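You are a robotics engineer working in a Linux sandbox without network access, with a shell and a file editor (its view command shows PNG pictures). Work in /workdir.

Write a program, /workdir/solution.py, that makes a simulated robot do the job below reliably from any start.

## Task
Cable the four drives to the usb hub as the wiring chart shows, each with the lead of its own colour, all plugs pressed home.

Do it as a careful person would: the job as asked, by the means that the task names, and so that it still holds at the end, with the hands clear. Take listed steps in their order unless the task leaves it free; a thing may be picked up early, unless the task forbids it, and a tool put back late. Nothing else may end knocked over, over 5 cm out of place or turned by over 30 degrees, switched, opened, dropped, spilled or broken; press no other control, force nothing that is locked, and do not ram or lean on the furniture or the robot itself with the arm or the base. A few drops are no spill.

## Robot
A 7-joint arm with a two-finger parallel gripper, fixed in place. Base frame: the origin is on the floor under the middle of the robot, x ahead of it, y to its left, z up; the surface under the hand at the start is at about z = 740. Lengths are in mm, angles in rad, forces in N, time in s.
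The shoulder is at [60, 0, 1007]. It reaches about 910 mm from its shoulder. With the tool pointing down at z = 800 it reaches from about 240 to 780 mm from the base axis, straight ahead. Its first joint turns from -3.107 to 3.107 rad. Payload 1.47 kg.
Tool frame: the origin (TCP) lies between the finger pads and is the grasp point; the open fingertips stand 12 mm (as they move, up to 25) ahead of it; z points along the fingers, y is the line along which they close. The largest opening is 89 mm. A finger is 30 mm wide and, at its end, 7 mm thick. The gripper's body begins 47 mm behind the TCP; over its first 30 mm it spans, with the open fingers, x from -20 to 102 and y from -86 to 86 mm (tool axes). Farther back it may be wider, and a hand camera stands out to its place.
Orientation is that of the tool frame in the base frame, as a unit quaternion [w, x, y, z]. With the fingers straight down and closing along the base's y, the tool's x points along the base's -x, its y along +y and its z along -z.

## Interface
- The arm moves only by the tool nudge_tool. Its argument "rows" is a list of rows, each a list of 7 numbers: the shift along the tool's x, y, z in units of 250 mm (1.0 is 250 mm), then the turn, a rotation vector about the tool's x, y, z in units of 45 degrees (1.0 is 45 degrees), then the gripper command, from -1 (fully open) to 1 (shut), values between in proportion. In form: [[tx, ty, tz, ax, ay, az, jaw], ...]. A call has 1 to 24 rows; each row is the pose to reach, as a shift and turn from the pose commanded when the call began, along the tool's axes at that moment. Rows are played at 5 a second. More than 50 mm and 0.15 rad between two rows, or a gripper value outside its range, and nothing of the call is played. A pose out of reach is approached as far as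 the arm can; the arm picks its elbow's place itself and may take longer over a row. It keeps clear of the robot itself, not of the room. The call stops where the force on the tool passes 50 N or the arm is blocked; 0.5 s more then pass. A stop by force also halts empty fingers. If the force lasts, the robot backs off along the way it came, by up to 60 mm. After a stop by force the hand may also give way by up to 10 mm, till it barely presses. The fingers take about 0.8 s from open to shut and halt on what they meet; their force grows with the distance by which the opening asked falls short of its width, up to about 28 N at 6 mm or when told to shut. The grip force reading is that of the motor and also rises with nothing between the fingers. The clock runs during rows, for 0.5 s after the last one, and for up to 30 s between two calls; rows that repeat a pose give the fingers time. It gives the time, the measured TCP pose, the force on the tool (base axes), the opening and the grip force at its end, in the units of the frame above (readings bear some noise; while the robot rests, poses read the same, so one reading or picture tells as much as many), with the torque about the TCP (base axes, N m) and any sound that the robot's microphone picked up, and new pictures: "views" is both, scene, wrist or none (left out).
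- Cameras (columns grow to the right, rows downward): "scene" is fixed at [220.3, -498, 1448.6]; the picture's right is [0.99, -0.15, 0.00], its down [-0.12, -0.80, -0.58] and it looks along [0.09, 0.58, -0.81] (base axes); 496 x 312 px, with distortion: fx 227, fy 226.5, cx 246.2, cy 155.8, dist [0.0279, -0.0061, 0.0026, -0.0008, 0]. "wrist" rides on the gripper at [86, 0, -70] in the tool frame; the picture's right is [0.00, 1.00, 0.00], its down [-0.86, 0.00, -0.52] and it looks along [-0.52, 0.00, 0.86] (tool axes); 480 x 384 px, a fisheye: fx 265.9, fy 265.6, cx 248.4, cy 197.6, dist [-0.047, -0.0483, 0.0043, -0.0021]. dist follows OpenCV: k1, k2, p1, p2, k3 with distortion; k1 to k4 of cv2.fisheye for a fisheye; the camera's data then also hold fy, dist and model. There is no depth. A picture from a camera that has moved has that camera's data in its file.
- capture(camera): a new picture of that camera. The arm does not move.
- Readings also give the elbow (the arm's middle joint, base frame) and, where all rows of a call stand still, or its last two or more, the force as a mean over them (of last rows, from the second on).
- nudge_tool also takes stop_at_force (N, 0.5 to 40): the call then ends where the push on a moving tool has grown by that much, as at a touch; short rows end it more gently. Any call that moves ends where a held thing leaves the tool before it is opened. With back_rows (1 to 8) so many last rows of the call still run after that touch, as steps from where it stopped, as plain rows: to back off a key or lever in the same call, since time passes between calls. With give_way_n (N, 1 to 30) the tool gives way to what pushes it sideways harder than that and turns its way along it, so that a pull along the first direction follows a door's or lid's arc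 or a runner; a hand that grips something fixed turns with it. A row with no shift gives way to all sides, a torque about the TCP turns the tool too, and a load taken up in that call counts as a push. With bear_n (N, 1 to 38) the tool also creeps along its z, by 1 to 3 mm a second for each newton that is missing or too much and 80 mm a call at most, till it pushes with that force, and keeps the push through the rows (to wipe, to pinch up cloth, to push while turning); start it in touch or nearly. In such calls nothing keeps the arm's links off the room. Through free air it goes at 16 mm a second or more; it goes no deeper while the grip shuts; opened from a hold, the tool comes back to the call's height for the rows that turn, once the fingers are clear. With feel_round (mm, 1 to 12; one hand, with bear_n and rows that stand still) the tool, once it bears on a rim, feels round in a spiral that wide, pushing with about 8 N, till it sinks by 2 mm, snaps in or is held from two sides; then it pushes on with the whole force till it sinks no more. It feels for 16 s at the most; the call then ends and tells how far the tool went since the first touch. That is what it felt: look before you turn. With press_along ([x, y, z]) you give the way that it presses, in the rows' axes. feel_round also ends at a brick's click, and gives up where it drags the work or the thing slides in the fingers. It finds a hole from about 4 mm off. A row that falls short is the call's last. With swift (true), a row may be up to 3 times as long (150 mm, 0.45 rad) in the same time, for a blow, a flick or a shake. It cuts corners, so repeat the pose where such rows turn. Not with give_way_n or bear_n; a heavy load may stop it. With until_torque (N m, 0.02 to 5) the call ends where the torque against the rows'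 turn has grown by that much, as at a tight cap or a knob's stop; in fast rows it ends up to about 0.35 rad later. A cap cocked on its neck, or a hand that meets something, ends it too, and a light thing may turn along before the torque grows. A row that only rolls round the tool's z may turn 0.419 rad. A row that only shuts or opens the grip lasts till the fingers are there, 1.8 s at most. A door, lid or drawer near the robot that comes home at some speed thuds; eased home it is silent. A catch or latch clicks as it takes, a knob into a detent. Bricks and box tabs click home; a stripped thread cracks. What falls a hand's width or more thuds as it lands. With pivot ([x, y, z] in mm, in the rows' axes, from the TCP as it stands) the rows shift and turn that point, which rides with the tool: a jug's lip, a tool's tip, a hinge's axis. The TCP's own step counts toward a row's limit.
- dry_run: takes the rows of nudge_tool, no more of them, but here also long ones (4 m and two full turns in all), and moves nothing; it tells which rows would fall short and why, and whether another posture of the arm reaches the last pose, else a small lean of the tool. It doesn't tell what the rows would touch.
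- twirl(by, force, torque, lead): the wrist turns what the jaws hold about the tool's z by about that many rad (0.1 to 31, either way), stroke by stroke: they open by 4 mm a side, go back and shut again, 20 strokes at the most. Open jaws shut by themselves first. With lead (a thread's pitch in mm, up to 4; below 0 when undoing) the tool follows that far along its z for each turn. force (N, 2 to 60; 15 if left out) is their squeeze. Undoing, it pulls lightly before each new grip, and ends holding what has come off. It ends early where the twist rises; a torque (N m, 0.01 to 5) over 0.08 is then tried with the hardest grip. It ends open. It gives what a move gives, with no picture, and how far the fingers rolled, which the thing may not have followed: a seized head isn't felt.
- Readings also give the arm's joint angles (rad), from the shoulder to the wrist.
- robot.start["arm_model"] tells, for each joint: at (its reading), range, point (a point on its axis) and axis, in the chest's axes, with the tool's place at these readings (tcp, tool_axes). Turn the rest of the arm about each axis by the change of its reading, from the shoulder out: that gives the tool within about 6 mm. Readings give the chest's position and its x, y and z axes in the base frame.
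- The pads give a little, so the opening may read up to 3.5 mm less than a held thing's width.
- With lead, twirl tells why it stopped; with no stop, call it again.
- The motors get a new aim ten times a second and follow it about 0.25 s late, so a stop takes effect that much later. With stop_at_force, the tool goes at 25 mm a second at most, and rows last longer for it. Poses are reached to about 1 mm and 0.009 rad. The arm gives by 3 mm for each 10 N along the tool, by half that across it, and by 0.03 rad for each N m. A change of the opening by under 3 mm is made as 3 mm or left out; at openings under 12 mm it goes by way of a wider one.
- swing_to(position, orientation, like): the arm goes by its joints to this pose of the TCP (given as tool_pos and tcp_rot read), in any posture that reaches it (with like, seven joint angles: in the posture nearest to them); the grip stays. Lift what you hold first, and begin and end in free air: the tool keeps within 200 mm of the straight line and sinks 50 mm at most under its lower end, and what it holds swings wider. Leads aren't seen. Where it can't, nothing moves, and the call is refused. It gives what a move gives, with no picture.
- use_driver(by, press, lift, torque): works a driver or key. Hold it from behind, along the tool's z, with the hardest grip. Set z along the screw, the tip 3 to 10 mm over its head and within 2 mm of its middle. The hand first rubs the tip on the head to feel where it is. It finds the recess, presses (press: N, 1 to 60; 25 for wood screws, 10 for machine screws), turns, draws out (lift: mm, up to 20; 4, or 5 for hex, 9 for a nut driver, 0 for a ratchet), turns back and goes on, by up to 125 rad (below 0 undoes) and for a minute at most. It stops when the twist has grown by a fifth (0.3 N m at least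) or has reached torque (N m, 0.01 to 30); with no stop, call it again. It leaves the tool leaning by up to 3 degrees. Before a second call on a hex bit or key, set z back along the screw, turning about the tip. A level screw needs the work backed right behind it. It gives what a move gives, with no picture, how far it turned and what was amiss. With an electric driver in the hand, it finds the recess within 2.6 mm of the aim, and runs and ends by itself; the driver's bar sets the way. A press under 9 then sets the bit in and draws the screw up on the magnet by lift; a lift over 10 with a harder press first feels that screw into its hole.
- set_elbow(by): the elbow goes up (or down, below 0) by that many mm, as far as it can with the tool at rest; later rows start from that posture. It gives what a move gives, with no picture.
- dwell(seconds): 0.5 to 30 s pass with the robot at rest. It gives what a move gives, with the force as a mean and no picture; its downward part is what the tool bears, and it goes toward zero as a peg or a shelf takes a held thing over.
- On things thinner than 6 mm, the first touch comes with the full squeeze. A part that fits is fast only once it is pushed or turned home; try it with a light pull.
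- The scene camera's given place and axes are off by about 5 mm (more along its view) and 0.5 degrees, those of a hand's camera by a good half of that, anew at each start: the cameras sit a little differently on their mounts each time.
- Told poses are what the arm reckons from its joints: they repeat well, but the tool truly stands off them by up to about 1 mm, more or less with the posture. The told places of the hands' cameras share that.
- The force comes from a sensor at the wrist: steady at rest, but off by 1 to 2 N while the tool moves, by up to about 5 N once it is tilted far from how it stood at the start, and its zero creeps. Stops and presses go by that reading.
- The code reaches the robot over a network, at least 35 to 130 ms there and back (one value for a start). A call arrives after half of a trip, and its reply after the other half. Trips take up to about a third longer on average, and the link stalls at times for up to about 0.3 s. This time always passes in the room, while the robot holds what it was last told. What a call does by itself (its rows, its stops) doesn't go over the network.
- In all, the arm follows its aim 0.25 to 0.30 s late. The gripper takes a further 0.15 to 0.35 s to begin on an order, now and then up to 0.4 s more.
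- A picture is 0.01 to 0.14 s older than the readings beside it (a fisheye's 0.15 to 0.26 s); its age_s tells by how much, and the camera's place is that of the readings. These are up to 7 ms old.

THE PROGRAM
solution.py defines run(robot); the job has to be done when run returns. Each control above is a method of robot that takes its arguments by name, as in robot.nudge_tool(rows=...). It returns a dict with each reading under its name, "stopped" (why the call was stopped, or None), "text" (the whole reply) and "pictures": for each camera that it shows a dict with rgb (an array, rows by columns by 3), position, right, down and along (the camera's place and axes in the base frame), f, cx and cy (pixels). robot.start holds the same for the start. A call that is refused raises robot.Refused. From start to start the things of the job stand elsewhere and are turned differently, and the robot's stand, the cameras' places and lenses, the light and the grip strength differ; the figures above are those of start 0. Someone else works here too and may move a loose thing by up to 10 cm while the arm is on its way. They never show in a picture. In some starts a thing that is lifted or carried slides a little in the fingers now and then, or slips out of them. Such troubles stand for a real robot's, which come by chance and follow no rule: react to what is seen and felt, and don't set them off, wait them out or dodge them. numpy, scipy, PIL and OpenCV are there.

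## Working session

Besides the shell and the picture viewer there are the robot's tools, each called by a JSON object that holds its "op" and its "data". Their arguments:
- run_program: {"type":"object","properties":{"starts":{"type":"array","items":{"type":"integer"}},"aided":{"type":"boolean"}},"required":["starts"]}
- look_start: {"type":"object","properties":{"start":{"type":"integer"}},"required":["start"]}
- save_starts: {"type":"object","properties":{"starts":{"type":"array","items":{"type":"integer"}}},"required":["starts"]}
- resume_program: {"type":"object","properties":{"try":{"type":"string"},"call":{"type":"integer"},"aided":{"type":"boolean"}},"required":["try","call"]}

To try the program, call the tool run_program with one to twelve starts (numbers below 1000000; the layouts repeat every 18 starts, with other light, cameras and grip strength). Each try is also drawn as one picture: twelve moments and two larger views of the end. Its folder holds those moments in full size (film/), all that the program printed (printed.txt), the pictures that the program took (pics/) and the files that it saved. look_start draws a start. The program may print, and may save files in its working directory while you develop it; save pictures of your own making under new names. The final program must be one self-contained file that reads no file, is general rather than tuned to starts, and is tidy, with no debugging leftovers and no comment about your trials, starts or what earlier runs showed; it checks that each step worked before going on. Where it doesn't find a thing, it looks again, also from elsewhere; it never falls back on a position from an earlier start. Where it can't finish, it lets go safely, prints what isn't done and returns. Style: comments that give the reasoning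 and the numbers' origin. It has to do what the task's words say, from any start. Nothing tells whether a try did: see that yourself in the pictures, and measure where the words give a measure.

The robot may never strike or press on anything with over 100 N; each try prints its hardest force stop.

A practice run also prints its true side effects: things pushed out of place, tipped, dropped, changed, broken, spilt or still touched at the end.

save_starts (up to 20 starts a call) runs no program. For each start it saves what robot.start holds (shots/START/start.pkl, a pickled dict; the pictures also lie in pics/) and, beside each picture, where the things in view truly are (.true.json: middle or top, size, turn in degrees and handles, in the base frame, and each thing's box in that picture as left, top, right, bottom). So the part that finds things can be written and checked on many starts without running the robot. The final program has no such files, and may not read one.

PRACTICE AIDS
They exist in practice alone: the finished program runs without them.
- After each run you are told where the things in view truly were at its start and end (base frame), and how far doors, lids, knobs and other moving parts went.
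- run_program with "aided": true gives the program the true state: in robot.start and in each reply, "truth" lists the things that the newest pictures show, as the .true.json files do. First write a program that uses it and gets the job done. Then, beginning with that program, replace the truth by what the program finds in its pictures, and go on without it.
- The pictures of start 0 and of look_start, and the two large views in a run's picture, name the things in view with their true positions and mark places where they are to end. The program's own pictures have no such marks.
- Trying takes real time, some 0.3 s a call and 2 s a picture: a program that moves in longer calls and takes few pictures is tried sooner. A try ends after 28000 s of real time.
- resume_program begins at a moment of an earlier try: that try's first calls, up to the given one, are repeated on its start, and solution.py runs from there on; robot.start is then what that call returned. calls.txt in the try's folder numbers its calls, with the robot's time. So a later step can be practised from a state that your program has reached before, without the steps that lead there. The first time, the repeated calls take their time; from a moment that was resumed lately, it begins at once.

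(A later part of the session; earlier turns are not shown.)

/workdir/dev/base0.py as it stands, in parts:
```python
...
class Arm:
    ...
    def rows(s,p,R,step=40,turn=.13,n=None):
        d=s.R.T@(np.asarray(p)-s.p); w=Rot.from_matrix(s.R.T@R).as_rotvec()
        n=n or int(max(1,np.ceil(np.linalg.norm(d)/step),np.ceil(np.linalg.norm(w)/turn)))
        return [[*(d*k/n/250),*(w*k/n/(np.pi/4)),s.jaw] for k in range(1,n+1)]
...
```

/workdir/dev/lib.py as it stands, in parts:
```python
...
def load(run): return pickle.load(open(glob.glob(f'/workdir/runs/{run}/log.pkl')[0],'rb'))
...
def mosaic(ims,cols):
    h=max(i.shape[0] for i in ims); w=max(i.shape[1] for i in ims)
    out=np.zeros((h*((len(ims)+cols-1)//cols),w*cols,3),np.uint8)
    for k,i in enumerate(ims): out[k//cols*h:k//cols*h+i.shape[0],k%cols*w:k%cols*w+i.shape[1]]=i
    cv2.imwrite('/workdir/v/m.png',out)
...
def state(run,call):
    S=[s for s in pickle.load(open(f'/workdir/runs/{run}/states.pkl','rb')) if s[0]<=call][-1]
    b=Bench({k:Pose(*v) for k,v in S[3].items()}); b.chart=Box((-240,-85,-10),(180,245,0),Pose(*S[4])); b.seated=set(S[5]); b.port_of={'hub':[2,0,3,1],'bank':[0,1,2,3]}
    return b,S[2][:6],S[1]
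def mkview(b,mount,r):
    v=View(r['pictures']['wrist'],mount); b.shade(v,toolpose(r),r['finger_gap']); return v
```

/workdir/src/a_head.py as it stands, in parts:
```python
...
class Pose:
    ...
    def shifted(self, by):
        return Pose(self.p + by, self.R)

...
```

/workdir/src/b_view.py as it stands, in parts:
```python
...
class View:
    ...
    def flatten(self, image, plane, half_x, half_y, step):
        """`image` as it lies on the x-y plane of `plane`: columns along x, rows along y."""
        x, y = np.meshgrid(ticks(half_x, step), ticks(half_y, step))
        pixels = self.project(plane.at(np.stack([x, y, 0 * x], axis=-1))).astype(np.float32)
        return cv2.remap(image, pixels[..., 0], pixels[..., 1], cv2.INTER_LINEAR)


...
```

```bash
cd /workdir && cat src/f_job.py; cat dev/devtail.py; cat dev/ed.py dev/sum.sh dev/show.sh; ls dev
```

```text
# ---------------------------------------------------------------- the job

# Outlooks round the bench: the camera's place in site axes, the tool's heading and its lean.
SURVEY = [((-220, 0, 300), 90, 30), ((-160, 190, 300), 90, 15), ((0, 150, 380), 90, 15),
          ((160, 190, 300), 90, 15), ((220, 0, 300), 90, 30), ((0, -20, 380), 90, 30)]
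# How the tip is tried: mm along and across the row, and degrees of twist. A port's mouth catches
# it from 1.5 mm and 9 degrees off.
PECKS = ((0, 0, 0), (2.5, 0, 0), (-2.5, 0, 0), (0, 0, 14), (0, 0, -14), (5, 0, 0), (-5, 0, 0),
         (0, 2.5, 0), (0, -2.5, 0), (2.5, 0, 14), (-2.5, 0, 14), (-2.5, 0, -14), (2.5, 0, -14))


class Job:
    def __init__(self, robot):
        self.robot, self.arm, self.kinematics = robot, Arm(robot), Kinematics(robot.start)
        self.mount = np.zeros(6)
        self.bench = self.planner = None
        self.tried = collections.Counter()          # so that what has not helped is not chosen again and again

    # -- moving and looking

    def here(self):
        return Stand(self.arm.pose, self.arm.joints)

    def swing(self, stand):
        for pose, posture in self.kinematics.stations((self.arm.pose, self.arm.joints), (stand.pose, stand.posture), 12):
            try:
                stopped = self.arm.swing(pose, posture)
            except Trouble:                         # with the wrist nearly straight it may find no way by the joints
                stopped = self.arm.move(pose)
                DBG('  REFUSED swing', self.arm.pose.p - pose.p, self.arm.joints, posture)
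            if stopped or np.linalg.norm(self.arm.pose.p - pose.p) > 25:
                raise Trouble(f"a move ended early ({stopped or 'out of reach'})")

    def travel(self, stand, **carrying):
        for halt in self.planner.route(self.here(), stand, self.arm.gap, **carrying):
            self.swing(halt)

    def picture(self):
        view = View(self.robot.capture(camera="wrist")["pictures"]["wrist"], self.mount)
        if self.bench and self.bench.chart:
            self.bench.shade(view, self.arm.pose, self.arm.gap)
        return view

    def look(self, place, heading, lean):
        """A picture from about `place` (site axes), with the tool's heading and lean in degrees."""
        site = self.bench.site
        ahead = heading_of(site.x) + np.radians(heading)
        eye, wanted = site.at(place), leaning(ahead, lean)
        sight = leaning(ahead, lean - 25)[:, 2]     # about the picture's middle; it keeps pointing at the same spot
        changes = list(itertools.product((0, -50, 50), (0, -50, -100, 50, 100), (0, 50), (0, -35, 35)))
        poses = []
        for *shift, turned in changes:
            R = turn(np.cross(site.R @ shift, sight) / place[2]) @ turn(sight * np.radians(turned)) @ wanted
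            poses.append(Pose(eye + site.R @ shift - R @ CAMERA_AT, R))
        stands = self.planner.weigh(poses, FULL_GAP)
        for stand, change in zip(stands, changes):
            stand.cost += 0.01 * np.abs(change).sum()
        self.travel(self.planner.least(stands))
        if self.arm.gap < FULL_GAP - 5:
            self.arm.grip(FULL_GAP)                 # open fingers hide least
        return self.picture()

    def look_round(self, outlooks):
        """Pictures from those of the outlooks that can be reached."""
        views = []
        for outlook in outlooks:
            try:
                views.append(self.look(*outlook))
            except Trouble as trouble:
                DBG('TROUBLE look', outlook, trouble)
                print(f"A view was left out: {trouble}.")
        if len(views) <= len(outlooks) / 2:
            raise Trouble("too few of the places to look from were reached")
        return views

    # -- getting to know the bench

    def set_rows(self, rows):
        self.bench = Bench(rows)
        self.planner = Planner(self.kinematics, self.bench)

    def find_bench(self, aside):
        """Find the hub and the drives, calibrate the hand camera on their ports, and read the
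        chart. `aside` shifts the first looks, for another try."""
        scene = View(self.robot.capture(camera="scene")["pictures"]["scene"])
        score, bank = find_bank(scene, Pose.flat([200, 0, TABLE_Z + DRIVE_SIZE[2]], 0), 650, range(-180, 0, 15))
        if score < 0.3:
            raise Trouble("the drives were not seen")
        self.set_rows({"hub": Pose(bank.at([0, -110, HUB_SIZE[2] - DRIVE_SIZE[2]]), bank.R), "bank": bank})
        overview = self.look((aside, 70, 340), 90, 20)
        _, bank = find_bank(overview, bank, 100, range(-20, 21, 4))
        _, hub = find_hub(overview, self.bench.rows["hub"], 120, range(-24, 25, 3))
        bank_score, bank = find_ports(overview, bank, range(4), 20, range(-12, 13))
        hub_score, hub = find_ports(overview, hub, range(4), 5, range(-3, 4))
        DBG('scores', np.round([score, bank_score, hub_score], 2).tolist())
        if min(bank_score, hub_score) < 0.35:
            raise Trouble("the ports were not seen")
        self.set_rows({"hub": hub, "bank": bank})
        chart_views = self.look_round([((x + aside, 130, 400), 90, 55) for x in (90, 0, -90)])
        # The mount shows in views from opposite headings, from near and far, and at the picture's rim.
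        views = [overview] + self.look_round([((0, 50, 270), 180, 25), ((-150, 50, 210), 180, -20),
                                              ((150, 50, 210), 0, -20), ((0, 50, 270), 0, 25)])
        rise = self.feel_hub_top() - hub.p[2]
        views += [self.picture()] + self.look_round(SURVEY)
        self.mount, rows, miss = calibrate(views, {name: row.shifted(UP * rise) for name, row in self.bench.rows.items()})
        DBG('calibrated', self.mount, round(miss, 2), 'rise', round(rise, 1))
        if miss > 1:
            raise Trouble("the views of the ports do not agree")
        for view in chart_views:
            view.remount(self.mount)
        self.set_rows(rows)
        self.bench.read_drives(overview)
        self.bench.chart, self.bench.port_of["hub"] = read_chart(chart_views, rows["bank"])

    def feel_hub_top(self):
        """Its height by a light touch, which is surer than the pictures' depth."""
        hub = self.bench.rows["hub"]
        self.arm.grip(PLUG_WIDTH)
        poses = [Pose(hub.at([0, -15, FINGER_TIP + 12]), leaning(heading_of(hub.x) + turned, 0)) for turned in (1.0, 1.5, 2.0)]
        self.travel(self.planner.least(self.planner.weigh(poses, PLUG_WIDTH)))
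        if not self.arm.touch(-UP * 24):
            raise Trouble("the hub's top was not felt")
        top = self.arm.pose.p[2] - FINGER_TIP
        self.arm.shift(UP * 20)
        self.arm.grip(FULL_GAP)
        return top

    def survey(self):
        """Look at the whole bench from all round and note where everything is now."""
        first = int(np.argmin([np.linalg.norm(self.bench.site.at(place) - self.arm.pose.p) for place, _, _ in SURVEY]))
        views = self.look_round(SURVEY[first:] + SURVEY[:first])
        self.bench.update(views)
        DBG_SURVEY(self, views)

    # -- handling a plug

    def take(self, plug, colour, hold, stand):
        """Grip a plug about in the given hold. Gives its pose in the hand."""
        def tool():
            return self.planner.off_ground(plug @ hold.tool, hold.opening, plug)

        self.arm.grip(hold.opening)
        self.travel(self.planner.beside(stand, stand_off(stand.pose)))
        plug = self.sight_plug(plug, colour) if self.bench.resting(plug) else self.sight_twice(plug, colour)
        before = plug
        for distance in (28, 10):                   # nearer pictures tell more
            self.approach(stand_off(tool(), distance))
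            plug = self.sight_plug(plug, colour)
        if plug.x[2] < -0.1 and np.linalg.norm(plug.p - before.p) > 3:
            plug = self.sight_twice(plug, colour)   # the hand has pushed the cable, which tilts the plug
        goal = tool()
        self.approach(goal.shifted(UP * 1.5))
        if self.planner.headroom(goal, hold.opening, plug) < 2:
            # Touching the table tells just how deep the plug will sit in the fingers.
            self.arm.touch(goal.p - UP * 6 - self.arm.aim.p)
            DBG('  touched', self.arm.pose.p - goal.p)
            rise = UP * np.clip(self.planner.headroom(self.arm.pose, hold.opening, plug), -2, 2)
            goal, plug = goal.shifted(rise), plug.shifted(rise)
        self.arm.reach(goal)
        seen = self.sight_plug(plug, colour)
        pinch = PLUG_TAIL + [NECK / 2, 0, 0] if hold.by_neck else PLUG_MIDDLE
        moved = seen.at(pinch) - plug.at(pinch)
        self.arm.reach(goal.shifted(moved))
        self.arm.grip(0)
        held = self.arm.pose.inverse() @ plug.shifted(moved)
        DBG('  gripped', self.arm.gap, DBG_HELD(self.arm.pose @ held, colour))
        self.check_grip(hold)
        self.bench.cables[colour] = np.zeros((0, 3))
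        return Pose(held.p * [1, 0, 1], hold.plug.R)        # the pads centre and square it

    def approach(self, goal):
        if self.arm.move(goal, step=5, stop_at_force=6) and np.linalg.norm(self.arm.pose.p - goal.p) > 2.5:
            raise Trouble("the hand met something")

    def sight_plug(self, plug, colour):
        """Where the plug is now. One picture shows no depth, so its height and tilt are kept."""
        fit = PlugFit([self.picture()], colour, plug.at(PLUG_MIDDLE))
        return self.confirmed(fit.refine(fit.nearest(plug), np.eye(3)[:2], UP), colour)

    def sight_twice(self, plug, colour):
        """The plug's whole pose, from rolling the hand to either side."""
        middle, views = self.arm.aim, []
        for angle in (0.35, -0.35):
            self.approach(middle @ Pose(np.zeros(3), turn(UP * angle)))
            views.append(self.picture())
        self.approach(middle)
        seen = self.confirmed(self.bench.settle(PlugFit(views, colour, plug.at(PLUG_MIDDLE)), plug), colour)
        return seen if seen.z @ plug.z > 0 else Pose(seen.p, seen.R * [1, -1, -1])

    @staticmethod
    def confirmed(match, colour):
        DBG('  close', round(match.overlap, 2), DBG_PLUG(match.plug, colour))
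        if match.overlap < 0.55:
            raise Trouble(f"the {COLOURS[colour]} plug was not where it had been seen")
        return match.plug

    def holds(self, hold):
        return abs(self.arm.gap - hold.width) < 1.2

    def check_grip(self, hold):
        if not self.holds(hold):
            raise Trouble(f"the fingers are {self.arm.gap:.0f} mm apart, not {hold.width:.0f} mm as on a plug")

    def carry(self, hold, stand, tool, tether):
        """Lift the held plug and take the hand to the pose `tool`, which is near `stand`."""
        if self.arm.shift(unit(2 * UP - self.arm.pose.z) * 30, step=5, stop_at_force=6):
            raise Trouble("the plug could not be lifted")
        self.travel(self.planner.beside(stand, tool), hold=hold, **tether)
        self.check_grip(hold)

    def lay_down(self, hold, stand, tether):
        self.carry(hold, stand, stand.pose.shifted(UP * 25), tether)
        self.arm.touch(-UP * 27, step=3)
        self.arm.shift(UP * 1.5)

    def insert(self, colour, name, hold, held, stand, tether):
        """Set the held plug into its port and press it till it snaps home."""
        port = self.bench.port(colour, name)
        tool = stand.pose @ hold.plug @ held.inverse()
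        self.carry(hold, stand, tool.shifted(UP * 35), tether)
        score, place = peak(port_map(self.picture(), port, 4, 0.25), 0.25)
        DBG('  port seen', round(score, 2), place, 'held', DBG_PLUG(self.arm.pose @ held, colour))
        if score > 0.6:                             # the view grazes along the row, so it tells less that way
            tool = tool.shifted(port.R @ (place * [0.25, 0.7, 0]))
        for along, across, twist in PECKS:
            # A tip that is off along the row is so in part because the plug is tilted in the fingers.
            tilt = turn(UP * np.radians(twist)) @ turn(-port.y * along / 80)
            DBG('  peck', along, across, twist)
            if self.peck(hold, port, Pose(port.at([along, across, 0]) + tilt @ (tool.p - port.p), tilt @ tool.R)):
                self.bench.seated.add((colour, name))
                return
            DBG('     ', DBG_HELD(standing(port), colour))
        raise Trouble(f"the {COLOURS[colour]} plug did not go home")

    def peck(self, hold, port, aim):
        """One try at a port, on whose mouth the tip should stand with the hand at `aim`. Gives
        whether the plug snapped home; if not, it is lifted again."""
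        arm = self.arm
        arm.snapped = False
        arm.move(aim.shifted(UP * 6), step=4, stop_at_force=4)
        arm.reach(Pose([*aim.p[:2], max(aim.p[2] + 6, arm.pose.p[2] + 1)], aim.R))
        self.check_grip(hold)
        free = arm.force
        arm.touch(aim.p - UP * 10 - arm.pose.p)
        touched = arm.pose.p
        DBG('    touch', (touched - aim.p) @ port.R, 'free', free)

        def sinks(force, depth):
            arm.push(force, free, touched, aim.p[2] - SHELL - 5)
            DBG('    ', force, 'sink', round(touched[2] - arm.pose.p[2], 1), (arm.force - free) @ port.R, arm.gap, arm.snapped)
            return touched[2] - arm.pose.p[2] > depth or touched[2] < aim.p[2] - 3

        # A tip on the rim does not sink, so it is pressed no harder.
        if sinks(12, 0.8) and sinks(22, 1.3) and sinks(32, 3):
            sinks(42, 0)
        arm.ease()
        if not arm.snapped:
            arm.shift(UP * (aim.p[2] + 6 - arm.pose.p[2]), step=3, stop_at_force=6)
        return arm.snapped

    def let_go(self):
        """Open a little, back out the way the hand points, and rise over the cables."""
        if self.arm.gap < PLUG_WIDTH + 4:
            self.arm.grip(PLUG_WIDTH + 6)
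        if self.arm.pose.p[2] < self.bench.table + 220:
            stopped = self.arm.shift(-self.arm.pose.z * 70, step=5, stop_at_force=6)
            DBG('  withdrawn', stopped[:60]) if stopped else 0
            self.arm.shift(UP * 80, step=5, stop_at_force=6)

    # -- choosing what to do

    def tether(self, plug, colour):
        """Where the lead's other end is, and how much it matters not to pull at it."""
        for c, name in self.bench.seated:
            if c == colour:
                return dict(anchor=bend_of(standing(self.bench.port(c, name))) - UP * SHELL, pull_cost=1.0)
        others = [other for other in self.bench.plugs[colour] if other is not plug]
        return dict(anchor=bend_of(others[0]) if others else bend_of(plug) - plug.x * CABLE_REACH, pull_cost=0.02)

    def drawback(self, plug, colour, name):
        """What speaks against plugging this end into this row now."""
        bench = self.bench
        cost = 1.5 * max(0, self.tried[colour, name] - 1)
        if any(c == colour for c, _ in bench.seated):
            return cost - 8                         # finish a lead before the next one lands on it
        others = [other for other in bench.plugs[colour] if other is not plug]
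        if not others:
            return cost + 6
        # The other end will be drawn to about 205 mm from the port; it needs room there, on the table.
        port = bench.port(colour, name).p
        landing = np.array([*port[:2], bench.table]) + unit((others[0].at(PLUG_MIDDLE) - port) * [1, 1, 0]) * 205
        cost += 0.08 * max(0, 55 - bench.room(landing + UP * 30)) + 0.05 * max(0, -70 - bench.site.local(landing)[1])
        cost += 0.01 * np.linalg.norm(landing - others[0].at(PLUG_MIDDLE)) + (name == "hub")
        for c in range(4):
            if (c, "hub") in bench.seated and crossing(port, landing, bench.port(c, "hub").p, bench.port(c, "bank").p):
                cost += 2
        return cost

    def choose(self):
        """The best next step: (plug, colour, row name or None to lay it down, hold, grasp, stand)."""
        steps = []
        for colour, plugs in enumerate(self.bench.plugs):
            names = [name for name in self.bench.rows if (colour, name) not in self.bench.seated]
            for plug in plugs[:len(names)]:
                grasps, anchor = self.planner.grasps(plug, colour), self.tether(plug, colour)["anchor"]
                for hold, grasp in grasps.items():
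                    grasp.cost += 1.5 * self.tried[colour, hold]
                for name in names if grasps else []:
                    drawback, port = self.drawback(plug, colour, name), self.bench.port(colour, name)
                    for cost, hold, stand in self.planner.insertions(grasps, port, anchor)[:1]:
                        steps.append((drawback + cost, plug, colour, name, grasps, hold, stand, True))
                    # Laying it down elsewhere first is slow to plan, so that is done only if it may win.
                    steps.append((drawback + min(g.cost for g in grasps.values()) + 4.5, plug, colour, name, grasps, None, None, False))
        steps.sort(key=lambda step: step[0])
        DBG('choices', *[f"{s[0]:.1f} {COLOURS[s[2]][0]}{s[3][0]}{round(self.bench.site.local(s[1].p)[1])} {s[5]};" for s in steps[:6]])
        while steps:
            _, plug, colour, name, grasps, hold, stand, direct = steps.pop(0)
            if hold:
                return plug, colour, name, hold, grasps[hold], stand, direct
            staging = self.planner.staging(colour, grasps, self.bench.port(colour, name), self.tether(plug, colour)["anchor"])
            DBG('  staging', COLOURS[colour][0] + name[0], staging and (round(staging[0], 1), staging[1], self.bench.site.local((staging[2].pose @ staging[1].plug).p), (staging[2].pose @ staging[1].plug).x @ self.bench.site.R))
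            if staging:
                steps.append((self.drawback(plug, colour, name) + staging[0] + 2, plug, colour, name, grasps, *staging[1:], False))
                steps.sort(key=lambda step: step[0])
        raise Trouble("no loose plug can be taken")

    def advance(self):
        plug, colour, name, hold, grasp, stand, direct = self.choose()
        DBG('DO', COLOURS[colour], name, hold, 'direct' if direct else 'stage', 'way', round((stand.pose @ hold.plug).z @ self.bench.site.x))
        tether = self.tether(plug, colour)
        self.tried.update([(colour, name), (colour, hold)])
        held = self.take(plug, colour, hold, grasp)
        if not direct:
            self.lay_down(hold, stand, tether)
            return
        try:
            self.insert(colour, name, hold, held, stand, tether)
            self.tried[colour, hold] = 0
        except Trouble:
            if self.arm.gap > CABLE_RADIUS:         # the lead is still in the fingers
                self.lay_down(hold, grasp, tether)
            raise

    def get_ready(self):
        for aside in (0, -60, 60, 0):
            try:
                return self.find_bench(aside)
            except Trouble as trouble:
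                DBG('TROUBLE', trouble)
                print(f"Looking again: {trouble}.")
                self.bench = None
        return None

    def work(self):
        self.get_ready()
        troubles = 0
        for _ in range(30):
            try:
                self.survey()
                if len(self.bench.seated) == 8 or troubles >= 6:
                    break
                self.advance()
            except Trouble as trouble:
                DBG('TROUBLE', trouble, trouble.__context__ or '')
                DBG_SHOT()
                troubles += 1
            self.let_go()
        print('seated', len(self.bench.seated), 'troubles', troubles)


def run(robot):
    Job(robot).work()


# ---- dev only
import pickle, time, traceback
np.set_printoptions(precision=1, suppress=True, linewidth=200, legacy='1.25') if np.__version__[0]=='2' else np.set_printoptions(precision=1, suppress=True, linewidth=200)
LOG = []; STATES = []; TRUTH = []
def DBG(*a): print(f'[{SPY.n}]', *a, file=OUT, flush=True)
def DBG2(*a): pass
def DBG_SHOT(): SPY.capture(camera='wrist')
def DBG_PLUG(plug, c, back=1):
    T = [t for n, r in LOG[-back:] for t in r.get('truth') or [] if t['name'] == COLOURS[c] + ' usb plug']; m = plug.at([-22, 0, 0])
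    s = f"dip{np.degrees(np.arcsin(-plug.x[2])):.0f} roll{np.degrees(np.arcsin(plug.y[2])):.0f}"
    if not T: return s
    t = min(T, key=lambda t: np.linalg.norm(t['centre'] - m))
    return f"err{(m - t['centre']) @ plug.R} tdip{90 - t['tilt']} " + s
def DBG_HELD(near, c):
    T = [t for t in SPY.capture(camera='wrist').get('truth') or [] if t['name'] == COLOURS[c] + ' usb plug']
    if not T: return ''
    t = min(T, key=lambda t: np.linalg.norm(t['centre'] - near.p)); return f"true{near.local(t['centre']) + [22,0,0]} tilt{t['tilt']} yaw{(t['yaw']-np.degrees(heading_of(near.y))+90)%180-90:.0f}"
def DBG_SURVEY(job, views):
    b = job.bench; STATES.append((SPY.n, len(LOG), job.mount, {k: (r.p, r.R) for k, r in b.rows.items()}, (b.chart.pose.p, b.chart.pose.R), set(b.seated), b.port_of))
    DBG('SURVEY t', SPY.last['clock'], 'hub', b.rows['hub'].at([0, HUB_MIDDLE, 0]), round(np.degrees(heading_of(b.rows['hub'].x)), 1), 'bank', b.rows['bank'].at([0, BANK_MIDDLE, 0]), sorted(COLOURS[c][0] + n[0] for c, n in b.seated))
    for c in range(4):
        if b.plugs[c]: DBG('   ', COLOURS[c][0], ' | '.join(f"{b.site.local(p.at(PLUG_MIDDLE)).round()} h{np.degrees(heading_of(p.x @ b.site.R)):.0f} {DBG_PLUG(p, c, 6)}" for p in b.plugs[c]))
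class Spy:
    def __init__(s, robot): s.r = robot; s.start = robot.start; s.Refused = robot.Refused; s.last = robot.start; s.n = 0
    def __getattr__(s, name):
        def call(**kw):
            r = getattr(s.r, name)(**kw); s.n += 1
            if 'tool_pos' in r: s.last = r
            if name == 'capture':
                LOG.append((str(s.n), dict(r, **{k: s.last[k] for k in ('tool_pos', 'tcp_rot', 'finger_gap', 'joint angles')})))
            else:
                TRACE.write(f"{s.n} {name[:5]} t={r.get('clock')} p={r.get('tool_pos')} F={r.get('force')} T={r.get('ft_torque')} gap={r.get('finger_gap')} q={np.round(r.get('joint angles',0),1).tolist()} {r.get('heard') or ''} {(r['stopped'] or '')[:70]}\n"); TRACE.flush()
            return r
        return call
_run = run
def run(robot):
    global SPY, TRACE, OUT
    pickle.dump(dict(robot.start), open('start.pkl', 'wb')); TRACE = open('trace.txt', 'w'); OUT = open('dbg.txt', 'w'); SPY = Spy(robot); t = time.time()
    try: _run(SPY)
    except Exception: DBG(traceback.format_exc()); print('CRASH')
    finally:
        pickle.dump(LOG, open('log.pkl', 'wb')); pickle.dump(STATES, open('states.pkl', 'wb')); TRACE.close(); print('real', round(time.time() - t), 'cpu', round(time.process_time()))
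def sub(f,*pairs):
    f='/workdir/src/'+f; s=open(f).read()
    for a,b in zip(pairs[::2],pairs[1::2]):
        assert a in s,(f,a); s=s.replace(a,b)
    open(f,'w').write(s)
def between(f,a,b,new):
    f='/workdir/src/'+f; s=open(f).read(); i=s.index(a); j=s.index(b,i) if b else len(s); open(f,'w').write(s[:i]+new+s[j:])
#!/bin/bash
# one line per step
G="DO|TROUBLE|Error|searched|REFUSED|SURVEY|withdrawn|peck|FETCH" W=200 /workdir/dev/show.sh "$@" | python3 -c "
import sys,re
n=0;old=set()
for l in sys.stdin:
    l=l.strip()
    if 'peck' in l: n+=1; continue
    if n: print(f' p{n}',end=''); n=0
    if l.startswith('=='): print('\n'+l,end=''); old=set()
    elif 'SURVEY' in l:
        s=set(re.findall(r\"'(\w\w)'\",l)); print(''.join(' +'+x for x in s-old)+''.join(' LOST-'+x for x in old-s),end=''); old=s
    elif ' DO ' in l: w=l.split(); print('\n'+w[0],w[2][0]+w[3][0],w[4],w[5] if w[5]!='direct' else '',w[-1],end='')
    else: print(' |',re.sub(r'TROUBLE |the | as on a plug|stopped in row.*|where it had been','',l)[:90],end='')
print()"
#!/bin/bash
# show.sh RUN [from] [to] : condensed log
for f in /workdir/runs/$1*/dbg.txt; do echo "== $(basename $(dirname $f))"; awk -v a=${2:-0} -v b=${3:-99999} '{n=substr($1,2)+0} (n>=a && n<=b) || $1 !~ /^\[/' $f | grep -vE "^\[[0-9]+\]     [rgyb] | route |chart " | grep -E "${G:-.}" | sed -E 's/ +/ /g; s/\[ /[/g' | cut -c1-${W:-150}; done
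base0.py
build.sh
crop.py
devtail.py
e1.py
e2.py
e3.py
e4.py
e5.py
e6.py
e7.py
e8.py
e9.py
ed.py
ev.py
fake.py
forces.py
lib.py
mos.py
pics.py
resume.py
rt.py
s1.py
seatz.py
show.sh
sum.sh
t1.py
t2.py
t3.py
t4.py
t5.py
t6.py
t7.py
t8.py
t9.py
t_dip.py
t_hub.py
t_roll.py
x.py
x1.py
```

```bash
cd /workdir && ls runs | tail -20; ls runs/021*3* | head; cat dev/lib.py dev/fake.py dev/ev.py dev/pics.py dev/resume.py dev/x1.py | cut -c1-220
```

```text
015_start11
015_start2
015_start3
015_start5
015_start6
015_start8
016_start8
017_start8
018_start8
019_start0
019_start2
019_start3
019_start8
020_start0
021_start0
021_start17
021_start2
021_start3
021_start7
021_start8
calls.txt
dbg.txt
film
film.png
log.pkl
pics
printed.txt
solution.py
start.pkl
states.pkl
import glob,pickle,time,sys
for f in sorted(glob.glob('/workdir/src/*.py')): exec(compile(open(f).read(),f,'exec'))
np.set_printoptions(precision=1,suppress=True,linewidth=200,legacy='1.25')
def load(run): return pickle.load(open(glob.glob(f'/workdir/runs/{run}/log.pkl')[0],'rb'))
def draw_box(im,v,b,col,sc=1):
    c=b.corners()
    for i in range(8):
        for k in (1,2,4):
            if not i&k:
                p=v.project(np.linspace(c[i],c[i|k],12)); p=p[p[:,0]>-500]
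                if len(p)>1: cv2.polylines(im,[(((p+.5)*sc-.5)*16).astype(np.int32)],False,col,1,cv2.LINE_AA,4)
def big(v,sc): return cv2.resize(np.ascontiguousarray(v.rgb[:,:,::-1]),None,fx=sc,fy=sc,interpolation=cv2.INTER_CUBIC)
def mosaic(ims,cols):
    h=max(i.shape[0] for i in ims); w=max(i.shape[1] for i in ims)
    out=np.zeros((h*((len(ims)+cols-1)//cols),w*cols,3),np.uint8)
    for k,i in enumerate(ims): out[k//cols*h:k//cols*h+i.shape[0],k%cols*w:k%cols*w+i.shape[1]]=i
    cv2.imwrite('/workdir/v/m.png',out)
def things(L):
    T={}
    for n,r in L:
        for t in r.get('truth',[]): T[t['name']]=t
    return T
def tpose(t): return Pose.flat([*t['centre'][:2],740],np.radians(t['yaw']))
VERB=False
def DBG(*a):
    if VERB: print(*a)
def toolpose(r): w,*xyz=r['tcp_rot']; return Pose(r['tool_pos'],Rotation.from_quat([*xyz,w]).as_matrix())
def perr(plug,truth,c):
    T=[t for t in truth if t['name']==COLOURS[c]+' usb plug']; m=plug.at([-22,0,0])
    t=min(T,key=lambda t:np.linalg.norm(t['centre']-m))
    return f"{COLOURS[c][0]} d{m-t['centre']} yaw{(np.degrees(heading_of(plug.y))-t['yaw']+90)%180-90:.0f} dip{np.degrees(np.arcsin(-plug.x[2])):.0f}/{90-t['tilt']} roll{np.degrees(np.arcsin(plug.y[2])):.0f}"
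def DBG2(*a): DBG(*a)
def state(run,call):
    S=[s for s in pickle.load(open(f'/workdir/runs/{run}/states.pkl','rb')) if s[0]<=call][-1]
    b=Bench({k:Pose(*v) for k,v in S[3].items()}); b.chart=Box((-240,-85,-10),(180,245,0),Pose(*S[4])); b.seated=set(S[5]); b.port_of={'hub':[2,0,3,1],'bank':[0,1,2,3]}
    return b,S[2][:6],S[1]
def mkview(b,mount,r):
    v=View(r['pictures']['wrist'],mount); b.shade(v,toolpose(r),r['finger_gap']); return v
# smoke test: replays a survey, then runs advance() against a kinematic dummy
exec(open('/workdir/dev/lib.py').read()); exec(open('/workdir/dev/s1.py').read())
run_,call=sys.argv[1],int(sys.argv[2]); L=load(run_); b,mount,k=state(run_,call); VERB=False
t=time.time(); b.update([mkview(b,mount,r) for n,r in L[k-6:k]]); print('update',time.time()-t); VERB=True
st=pickle.load(open(f"shots/{int(run_.split('start')[1])%18}/start.pkl",'rb'))
class R: start=st
j=Job(R); j.bench=b; j.planner=Planner(j.kinematics,b)
for c in range(4): print(COLOURS[c],[(b.site.local(p.at(PLUG_MIDDLE)).round(),perr(p,[t for n,r in L[k-6:k] for t in r['truth']],c)) for p in b.plugs[c]])
def stop(*a,**k): print('take',a[1:3],time.time()-t); sys.exit()
j.take=stop; t=time.time(); j.advance()
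# detection statistics over stored surveys:  ev.py 'glob' [every]
exec(open('/workdir/dev/lib.py').read())
from multiprocessing import Pool
def one(a):
    run,call=a; L=load(run); b,mount,k=state(run,call); R=[r for n,r in L[k-6:k]]
    views=[mkview(b,mount,r) for r in R]; out=[]
    for c in range(4):
        T={tuple(t['centre']):t for r in R for t in r['truth'] if t['name']==COLOURS[c]+' usb plug'}; U=[]
        for t in T.values():
            if all(np.linalg.norm(np.subtract(t['centre'],u['centre']))>6 for u in U) and all(np.linalg.norm(b.port(cc,n).p+[0,0,13]-t['centre'])>8 for cc,n in b.seated): U.append(t)
        P=b.find_plugs(views,c)
        for t in U:
            m=[p for p in P if np.linalg.norm(p.at([-22,0,0])-t['centre'])<14]
            if not m: out.append(('miss',run,call,COLOURS[c],b.site.local(t['centre']).round(),t['tilt']))
            else:
                p=m[0]; P.remove(p); e=p.at([-22,0,0])-t['centre']; d=np.degrees(np.arcsin(-p.x[2]))-(90-t['tilt'])
                out.append(('ok' if abs(e[2])<3.5 and abs(d)<6 else 'off',run,call,COLOURS[c],e,round(d),t['tilt']))
        out+=[('false',run,call,COLOURS[c],b.site.local(p.p).round()) for p in P]
    return out
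jobs=[(f.split('/')[-2],s[0]) for f in sorted(glob.glob(f'/workdir/runs/{sys.argv[1]}/states.pkl')) for s in pickle.load(open(f,'rb'))][::int(sys.argv[2]) if len(sys.argv)>2 else 1]
res=sum(Pool(2).map(one,jobs),[])
for r in res:
    if r[0]!='ok': print(*r)
ok=[r for r in res if r[0]=='ok']; print(len(jobs),'surveys',len(ok),'of',len(res),'sd',np.std([r[4] for r in ok],axis=0),'dip errs',[r[5] for r in ok if r[6]<85])
# pics.py scale cols crop RUN:n,n RUN:n ...
exec(open('/workdir/dev/lib.py').read())
sc,cols=float(sys.argv[1]),int(sys.argv[2]); crop=[int(v) for v in sys.argv[3].split(',')] if sys.argv[3]!='-' else None; ims=[]
for spec in sys.argv[4:]:
    run,ns=spec.split(':'); L=load(run)
    for n in ns.split(','):
        a,b=(n.split('-')*2)[:2]
        for k,r in L:
            if int(a)<=int(k)<=int(b):
                im=np.ascontiguousarray(list(r['pictures'].values())[0]['rgb'][:,:,::-1])
                if crop: im=im[crop[1]:crop[3],crop[0]:crop[2]]
                im=cv2.resize(im,None,fx=sc,fy=sc,interpolation=cv2.INTER_CUBIC); cv2.putText(im,run[9:]+':'+k,(5,20),0,0.6,(0,0,255),2); ims.append(im)
mosaic(ims,cols)

def restore(robot, run, call, jaw):
    import pickle
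    st = pickle.load(open(f"/workdir/shots/{int(run.split('start')[1]) % 18}/start.pkl", 'rb'))
    try: st = pickle.load(open(f'/workdir/runs/{run}/start.pkl', 'rb'))
    except Exception: pass
    robot.start = dict(robot.start); robot.start.setdefault('arm_model', st['arm_model'])
    job = Job(robot); job.arm.jaw = jaw
    S = [s for s in pickle.load(open(f'/workdir/runs/{run}/states.pkl', 'rb')) if s[0] <= call][-1]
    job.mount = S[2]; job.set_rows({k: Pose(*v) for k, v in S[3].items()}); b = job.bench
    b.chart = Box((-240, -85, -10), (180, 245, 0), Pose(*S[4])); b.seated = S[5]; b.port_of = {'hub': [2, 0, 3, 1], 'bank': [0, 1, 2, 3]}
    return job
def TRUE(tag, c, near):
    T = [t for t in SPY.capture(camera='wrist')['truth'] if t['name'] == COLOURS[c] + ' usb plug']
    t = min(T, key=lambda t: np.linalg.norm(t['centre'] - near.p)); print(tag, near.local(t['centre']) - [0, 0, 22], 'tilt', t['tilt'], 'yaw', t['yaw'], SPY.last['force'], SPY.last['finger_gap'])
exec(open('/workdir/dev/resume.py').read())
def run(robot):
    job=restore(robot,'019_start0',230,1.0); port=job.bench.port(3,'hub'); hold=[h for h in HOLDS if h.name=='N0/4b0'][0]
    tool=job.arm.pose.shifted(-UP*35)
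    for offset in PECKS[:5]:
        tilt = turn(-port.y * offset[0] / 80); DBG('peck',offset)
        ok=job.peck(hold, port, Pose(port.at([*offset, 0]) + tilt @ (tool.p - port.p), tilt @ tool.R))
        DBG(DBG_HELD(standing(port),3))
        if ok: break
```

View /workdir/start0/pics/000_scene.png

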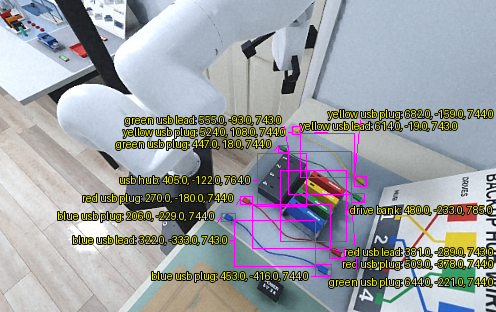

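```bash
cd /workdir && dev/sum.sh '021' | cut -c1-200; ls runs/021_start3/film
```

```text
== 021_start0
[64] bb N58/4a0  -1 p1 +bb
[126] bh N45/21b0  -1 p3 | [177] fingers are 4 mm apart, not 6 mm fingers are 4 mm apart, not 6 mm
[197] bh N30/18b0  -1 | [212] hand met something
[232] bh N58/4a0  1 p1 +bh
[284] yb N58/4a0  1 p1 +yb
[339] yh N45/21a0  -1 p1 +yh
[387] gh B0/4a0 stage 0
[431] gh N52/4a0  1 | [454] REFUSED swing [0.2 0.7 -0.1] [2. 1.1 -2. 2.6 1. 0.9 0.4] [2.2 0.9 -2.2 2.7 0.7 0.6 0 p3 +gh
[509] rb B15/4b0 stage 0
[553] rb N0/4a0  -1 p13 | [724] no free way was found for arm red plug did not go home | [728] look ((-160, 190, 300), 90, 15) no free way was found for arm | [747] searched hub [5.8 -12.9 0. ] 3 2 LO
[747] rb B-40/4b0 stage 0 | [758] hand met something
[777] yb N45/21a1  -1 | [786] yellow plug was not  seen
[808] bb B30/4b0 stage 0 | [819] blue plug was not  seen
== 021_start17
[65] bb N58/4a0  -1 p13 | [221] blue plug did not go home
[244] bb N45/21a0  -1 p1 +bb
[303] bh N0/4b0  -1 p1 +bh
[356] yb N58/4a0  1 p1 +yb
[416] yh N45/21a0  -1 | [433] fingers are 4 mm apart, not 6 mm
[454] yh N30/18a0  -1 p1 +yh
[505] gb B0/4b0 stage 0 | [513] green plug was not  seen
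[533] gb B0/4a0 stage 0
[576] gb N58/4a0  -1 | [602] no free way was found for arm
[626] gb N52/4a0  -1 | [650] no free way was found for arm
[673] gh N45/4a0  1 p1 +gh
[734] gb N45/21a0  -1 p3 +gb
[805] rb B0/4b0 stage 0
[850] rh N58/4a0  -1 p1 +rh LOST-gb
[909] rb N45/21a0  -1 p1 +rb
[964] gb B-40/7b3 stage 0 | [969] green plug was not  seen
== 021_start2
[65] bb N58/4a0  -1 p2 +bb
[129] bh N45/21a0  1 p1 +bh
[178] yb N52/4a0  1 | [183] REFUSED swing [0.3 -0.7 -0. ] [2.1 0.6 -0.8 1.9 -0.8 0.2 1.4] [2.3 0.7 -1. 2. -0.2 0 | [184] REFUSED swing [1.6 -0. 1.4] [2. 0.6 -0.6 1.8 -1. 0.2 1.7] [2.2 0.8 -0.9 1.9 -0.
[241] yh N45/21a0  -1 | [257] fingers are 4 mm apart, not 6 mm
[277] yh N30/18a0  -1 p1 +yh
[329] gh B15/4a0 stage 0 | [340] green plug was not  seen
[359] gh B15/4b0 stage 0 | [369] green plug was not  seen
[388] gb B-40/4b0 stage 0 | [409] REFUSED swing [0.2 0.1 0.2] [1.8 0.5 0. 1.9 -0.9 1. 2.3] [2.1 0.6 -0.3 1.9 -0.8 0.8 
[429] gb N58/4a0  -1 | [457] no free way was found for arm
[480] gb N52/4a0  -1 | [504] no free way was found for arm
[526] rh B0/4a0 stage 0
[566] rh N58/4a0  -1 | [590] REFUSED swing [-0.5 -0.3 0.6] [1.6 -0.3 -0.8 2.7 -0.5 0.4 -0.2] [1.1 -0.3 -0.2 2.7 - p1 +rh
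[620] gb N45/4a0  -1 p1 +gb
[677] rb N60/24a0  -1 p1 +rb LOST-gb
[733] gb N30/18a0  1 p13 | [936] green plug did not go home
== 021_start3
[60] bb N58/4a0  -1 p1 +bb
[118] bh N45/21a0  1 | [135] fingers are 3 mm apart, not 6 mm
[155] bh N52/4a0  1 | [174] fingers are 0 mm apart, not 6 mm
[194] bh N58/4a0  1 | [214] fingers are 0 mm apart, not 6 mm
[237] bh N0/4b0  -1 p1 +bh
[295] yb N52/4a0  1 p1 +yb
[356] yh N30/18a0  -1 p1 +yh
[407] gh N45/4a0  1 | [412] REFUSED swing [-0.2 0.2 1.2] [1.9 0.8 -0.6 2. 0.6 -0.2 0.2] [1.9 0.8 -0.7 2.1 0.2 -0 p1 +gh
[466] gb N30/18a0  1 p1 | [501] withdrawn  LOST-gh
[520] rh B15/4a0 stage 0
[564] rb N52/4a0  -1 | [590] no free way was found for arm
[612] rb N58/4a0  -1 p1 +rb
[665] rh N58/8a2  -1 p1 LOST-bh
[724] gh B-40/7a3 stage 0 | [730] hand met something | [732] withdrawn  | [750] no loose plug can be taken
== 021_start7 | [28] a pose is out of reach | [57] a pose is out of reach | [87] a pose is out of reach | [115] a pose is out of reach | AttributeError: 'NoneType' object has no attribute 'site'
== 021_start8
[63] bb N58/4a0  -1 p1 +bb
[119] bh N45/21a0  1 p1 +bh
[174] yb N52/4a0  1 | [180] REFUSED swing [0.6 -0.7 0. ] [1.9 0.5 -0.8 2. -1.3 0.2 1.9] [2.2 0.7 -1.2 2.1 -0.6 - | [181] REFUSED swing [1.1 -0. 0.2] [1.9 0.6 -0.8 1.9 -1.3 0.2 2. ] [2.1 0.8 -1.1 2. -0
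[236] yh N45/21a0  -1 p1 +yh
[283] gh N45/4a0  1 p1 +gh
[343] gb N30/18a0  1 p1
[397] rh B0/4a0 stage 0
[444] rh N58/4a0  -1 p13 | [601] red plug did not go home
[623] rb B0/4b0 stage 0
[667] rh N52/4a0  -1 p1
[725] gb B-40/7a3 stage 0 | [733] hand met something | [735] withdrawn  | [753] searched hub [-6.6 19.2 0. ] 3 2 LOST-bh LOST-gh LOST-yh
[753] yh N45/21a0  -1 | [772] fingers are 3 mm apart, not 6 mm | [791] searched hub [-8.9 19.8 0. ] 6 5
[791] yh N58/4a0  -1 | [808] fingers are 0 mm apart, not 6 mm | [829] searched hub [-6.6 17. 0. ] 5 4
[829] rh N45/21a0  1 p3 | [875] fingers are 4 mm apart, not 6 mm fingers are 5 mm apart, not 6 mm | [897] searched hub [-10.2 14.4 0. ] 4 6
[897] yh N30/18a0  -1 | [915] hand met something | [919] REFUSED swing [6.8 -7.3 -2.3] [1.9 0.9 -0.2 1.2 -0.8 1.8 -0.4] [1.9 0.9 -0.3 1.1 -0. | [937] searched hub [-0.6 -2.8 0. ] 4 5
00_0s.png
01_30s.png
02_78s.png
03_113s.png
04_167s.png
05_242s.png
06_373s.png
07_519s.png
08_645s.png
09_763s.png
10_938s.png
11_1087s.png
```

View /workdir/runs/021_start3/film.png

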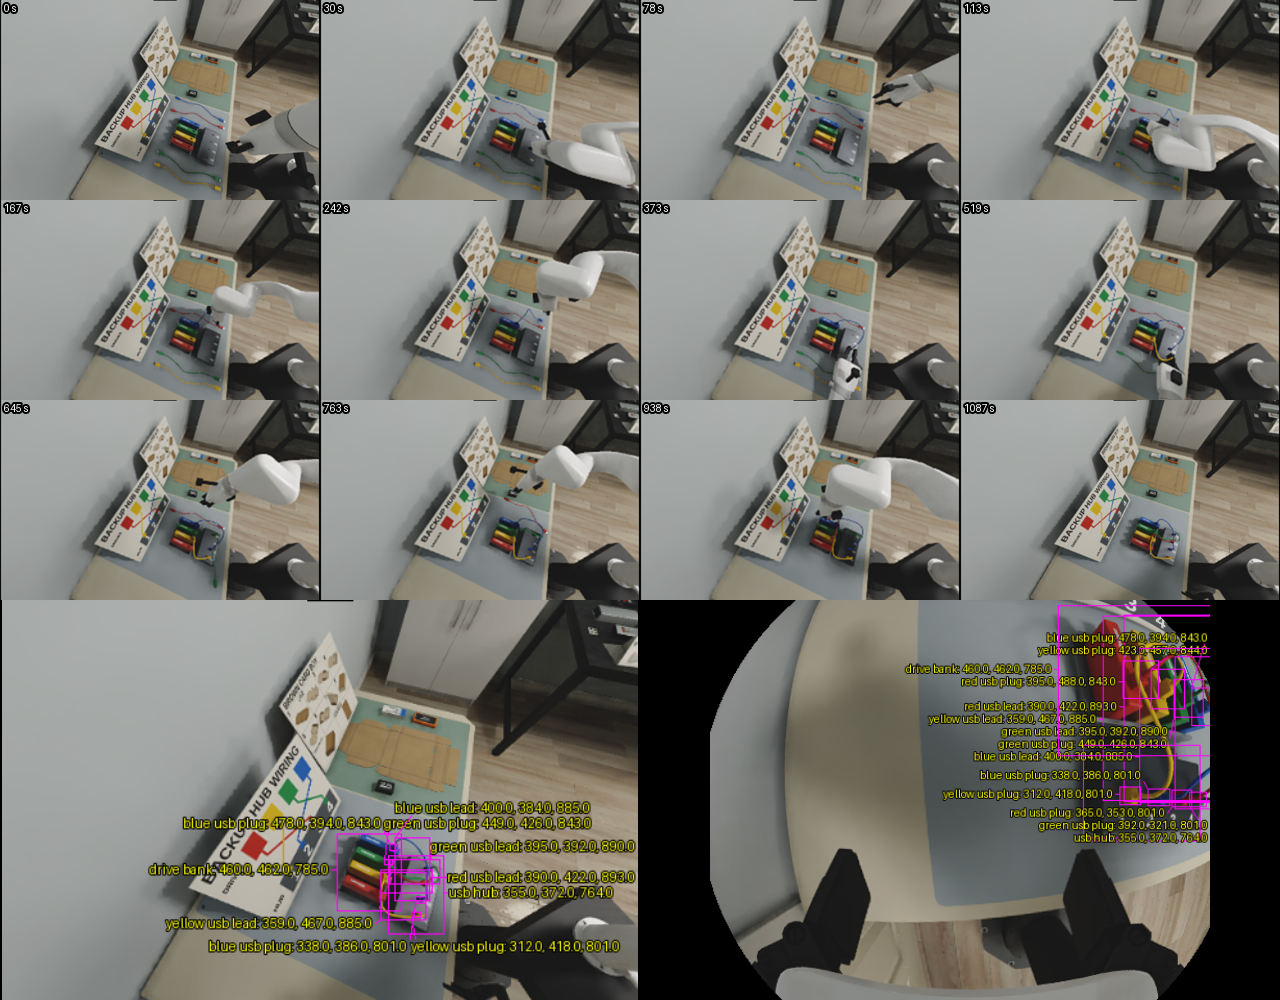

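```bash
cd /workdir && export OMP_NUM_THREADS=1 && cat > dev/t10.py <<'E'
exec(open('/workdir/dev/lib.py').read())
ims=[]
for run,calls in (('021_start3',(60,724)),('021_start8',(63,725))):
    L=load(run)
    for call in calls:
        b,mount,k=state(run,call); V=[mkview(b,mount,r) for n,r in L[k-6:k]]
        for name,dy in (('hub',0),('bank',32)):
            row=b.rows[name]; F=[v.flatten(np.ascontiguousarray(v.rgb[:,:,::-1]),row.shifted(row.y*dy),90,62,0.6)[::-1] for v in V]
            ims.append(np.median(F,axis=0).astype(np.uint8))
mosaic(ims,4)
E
python3 dev/t10.py
```

```text
(no output)
```

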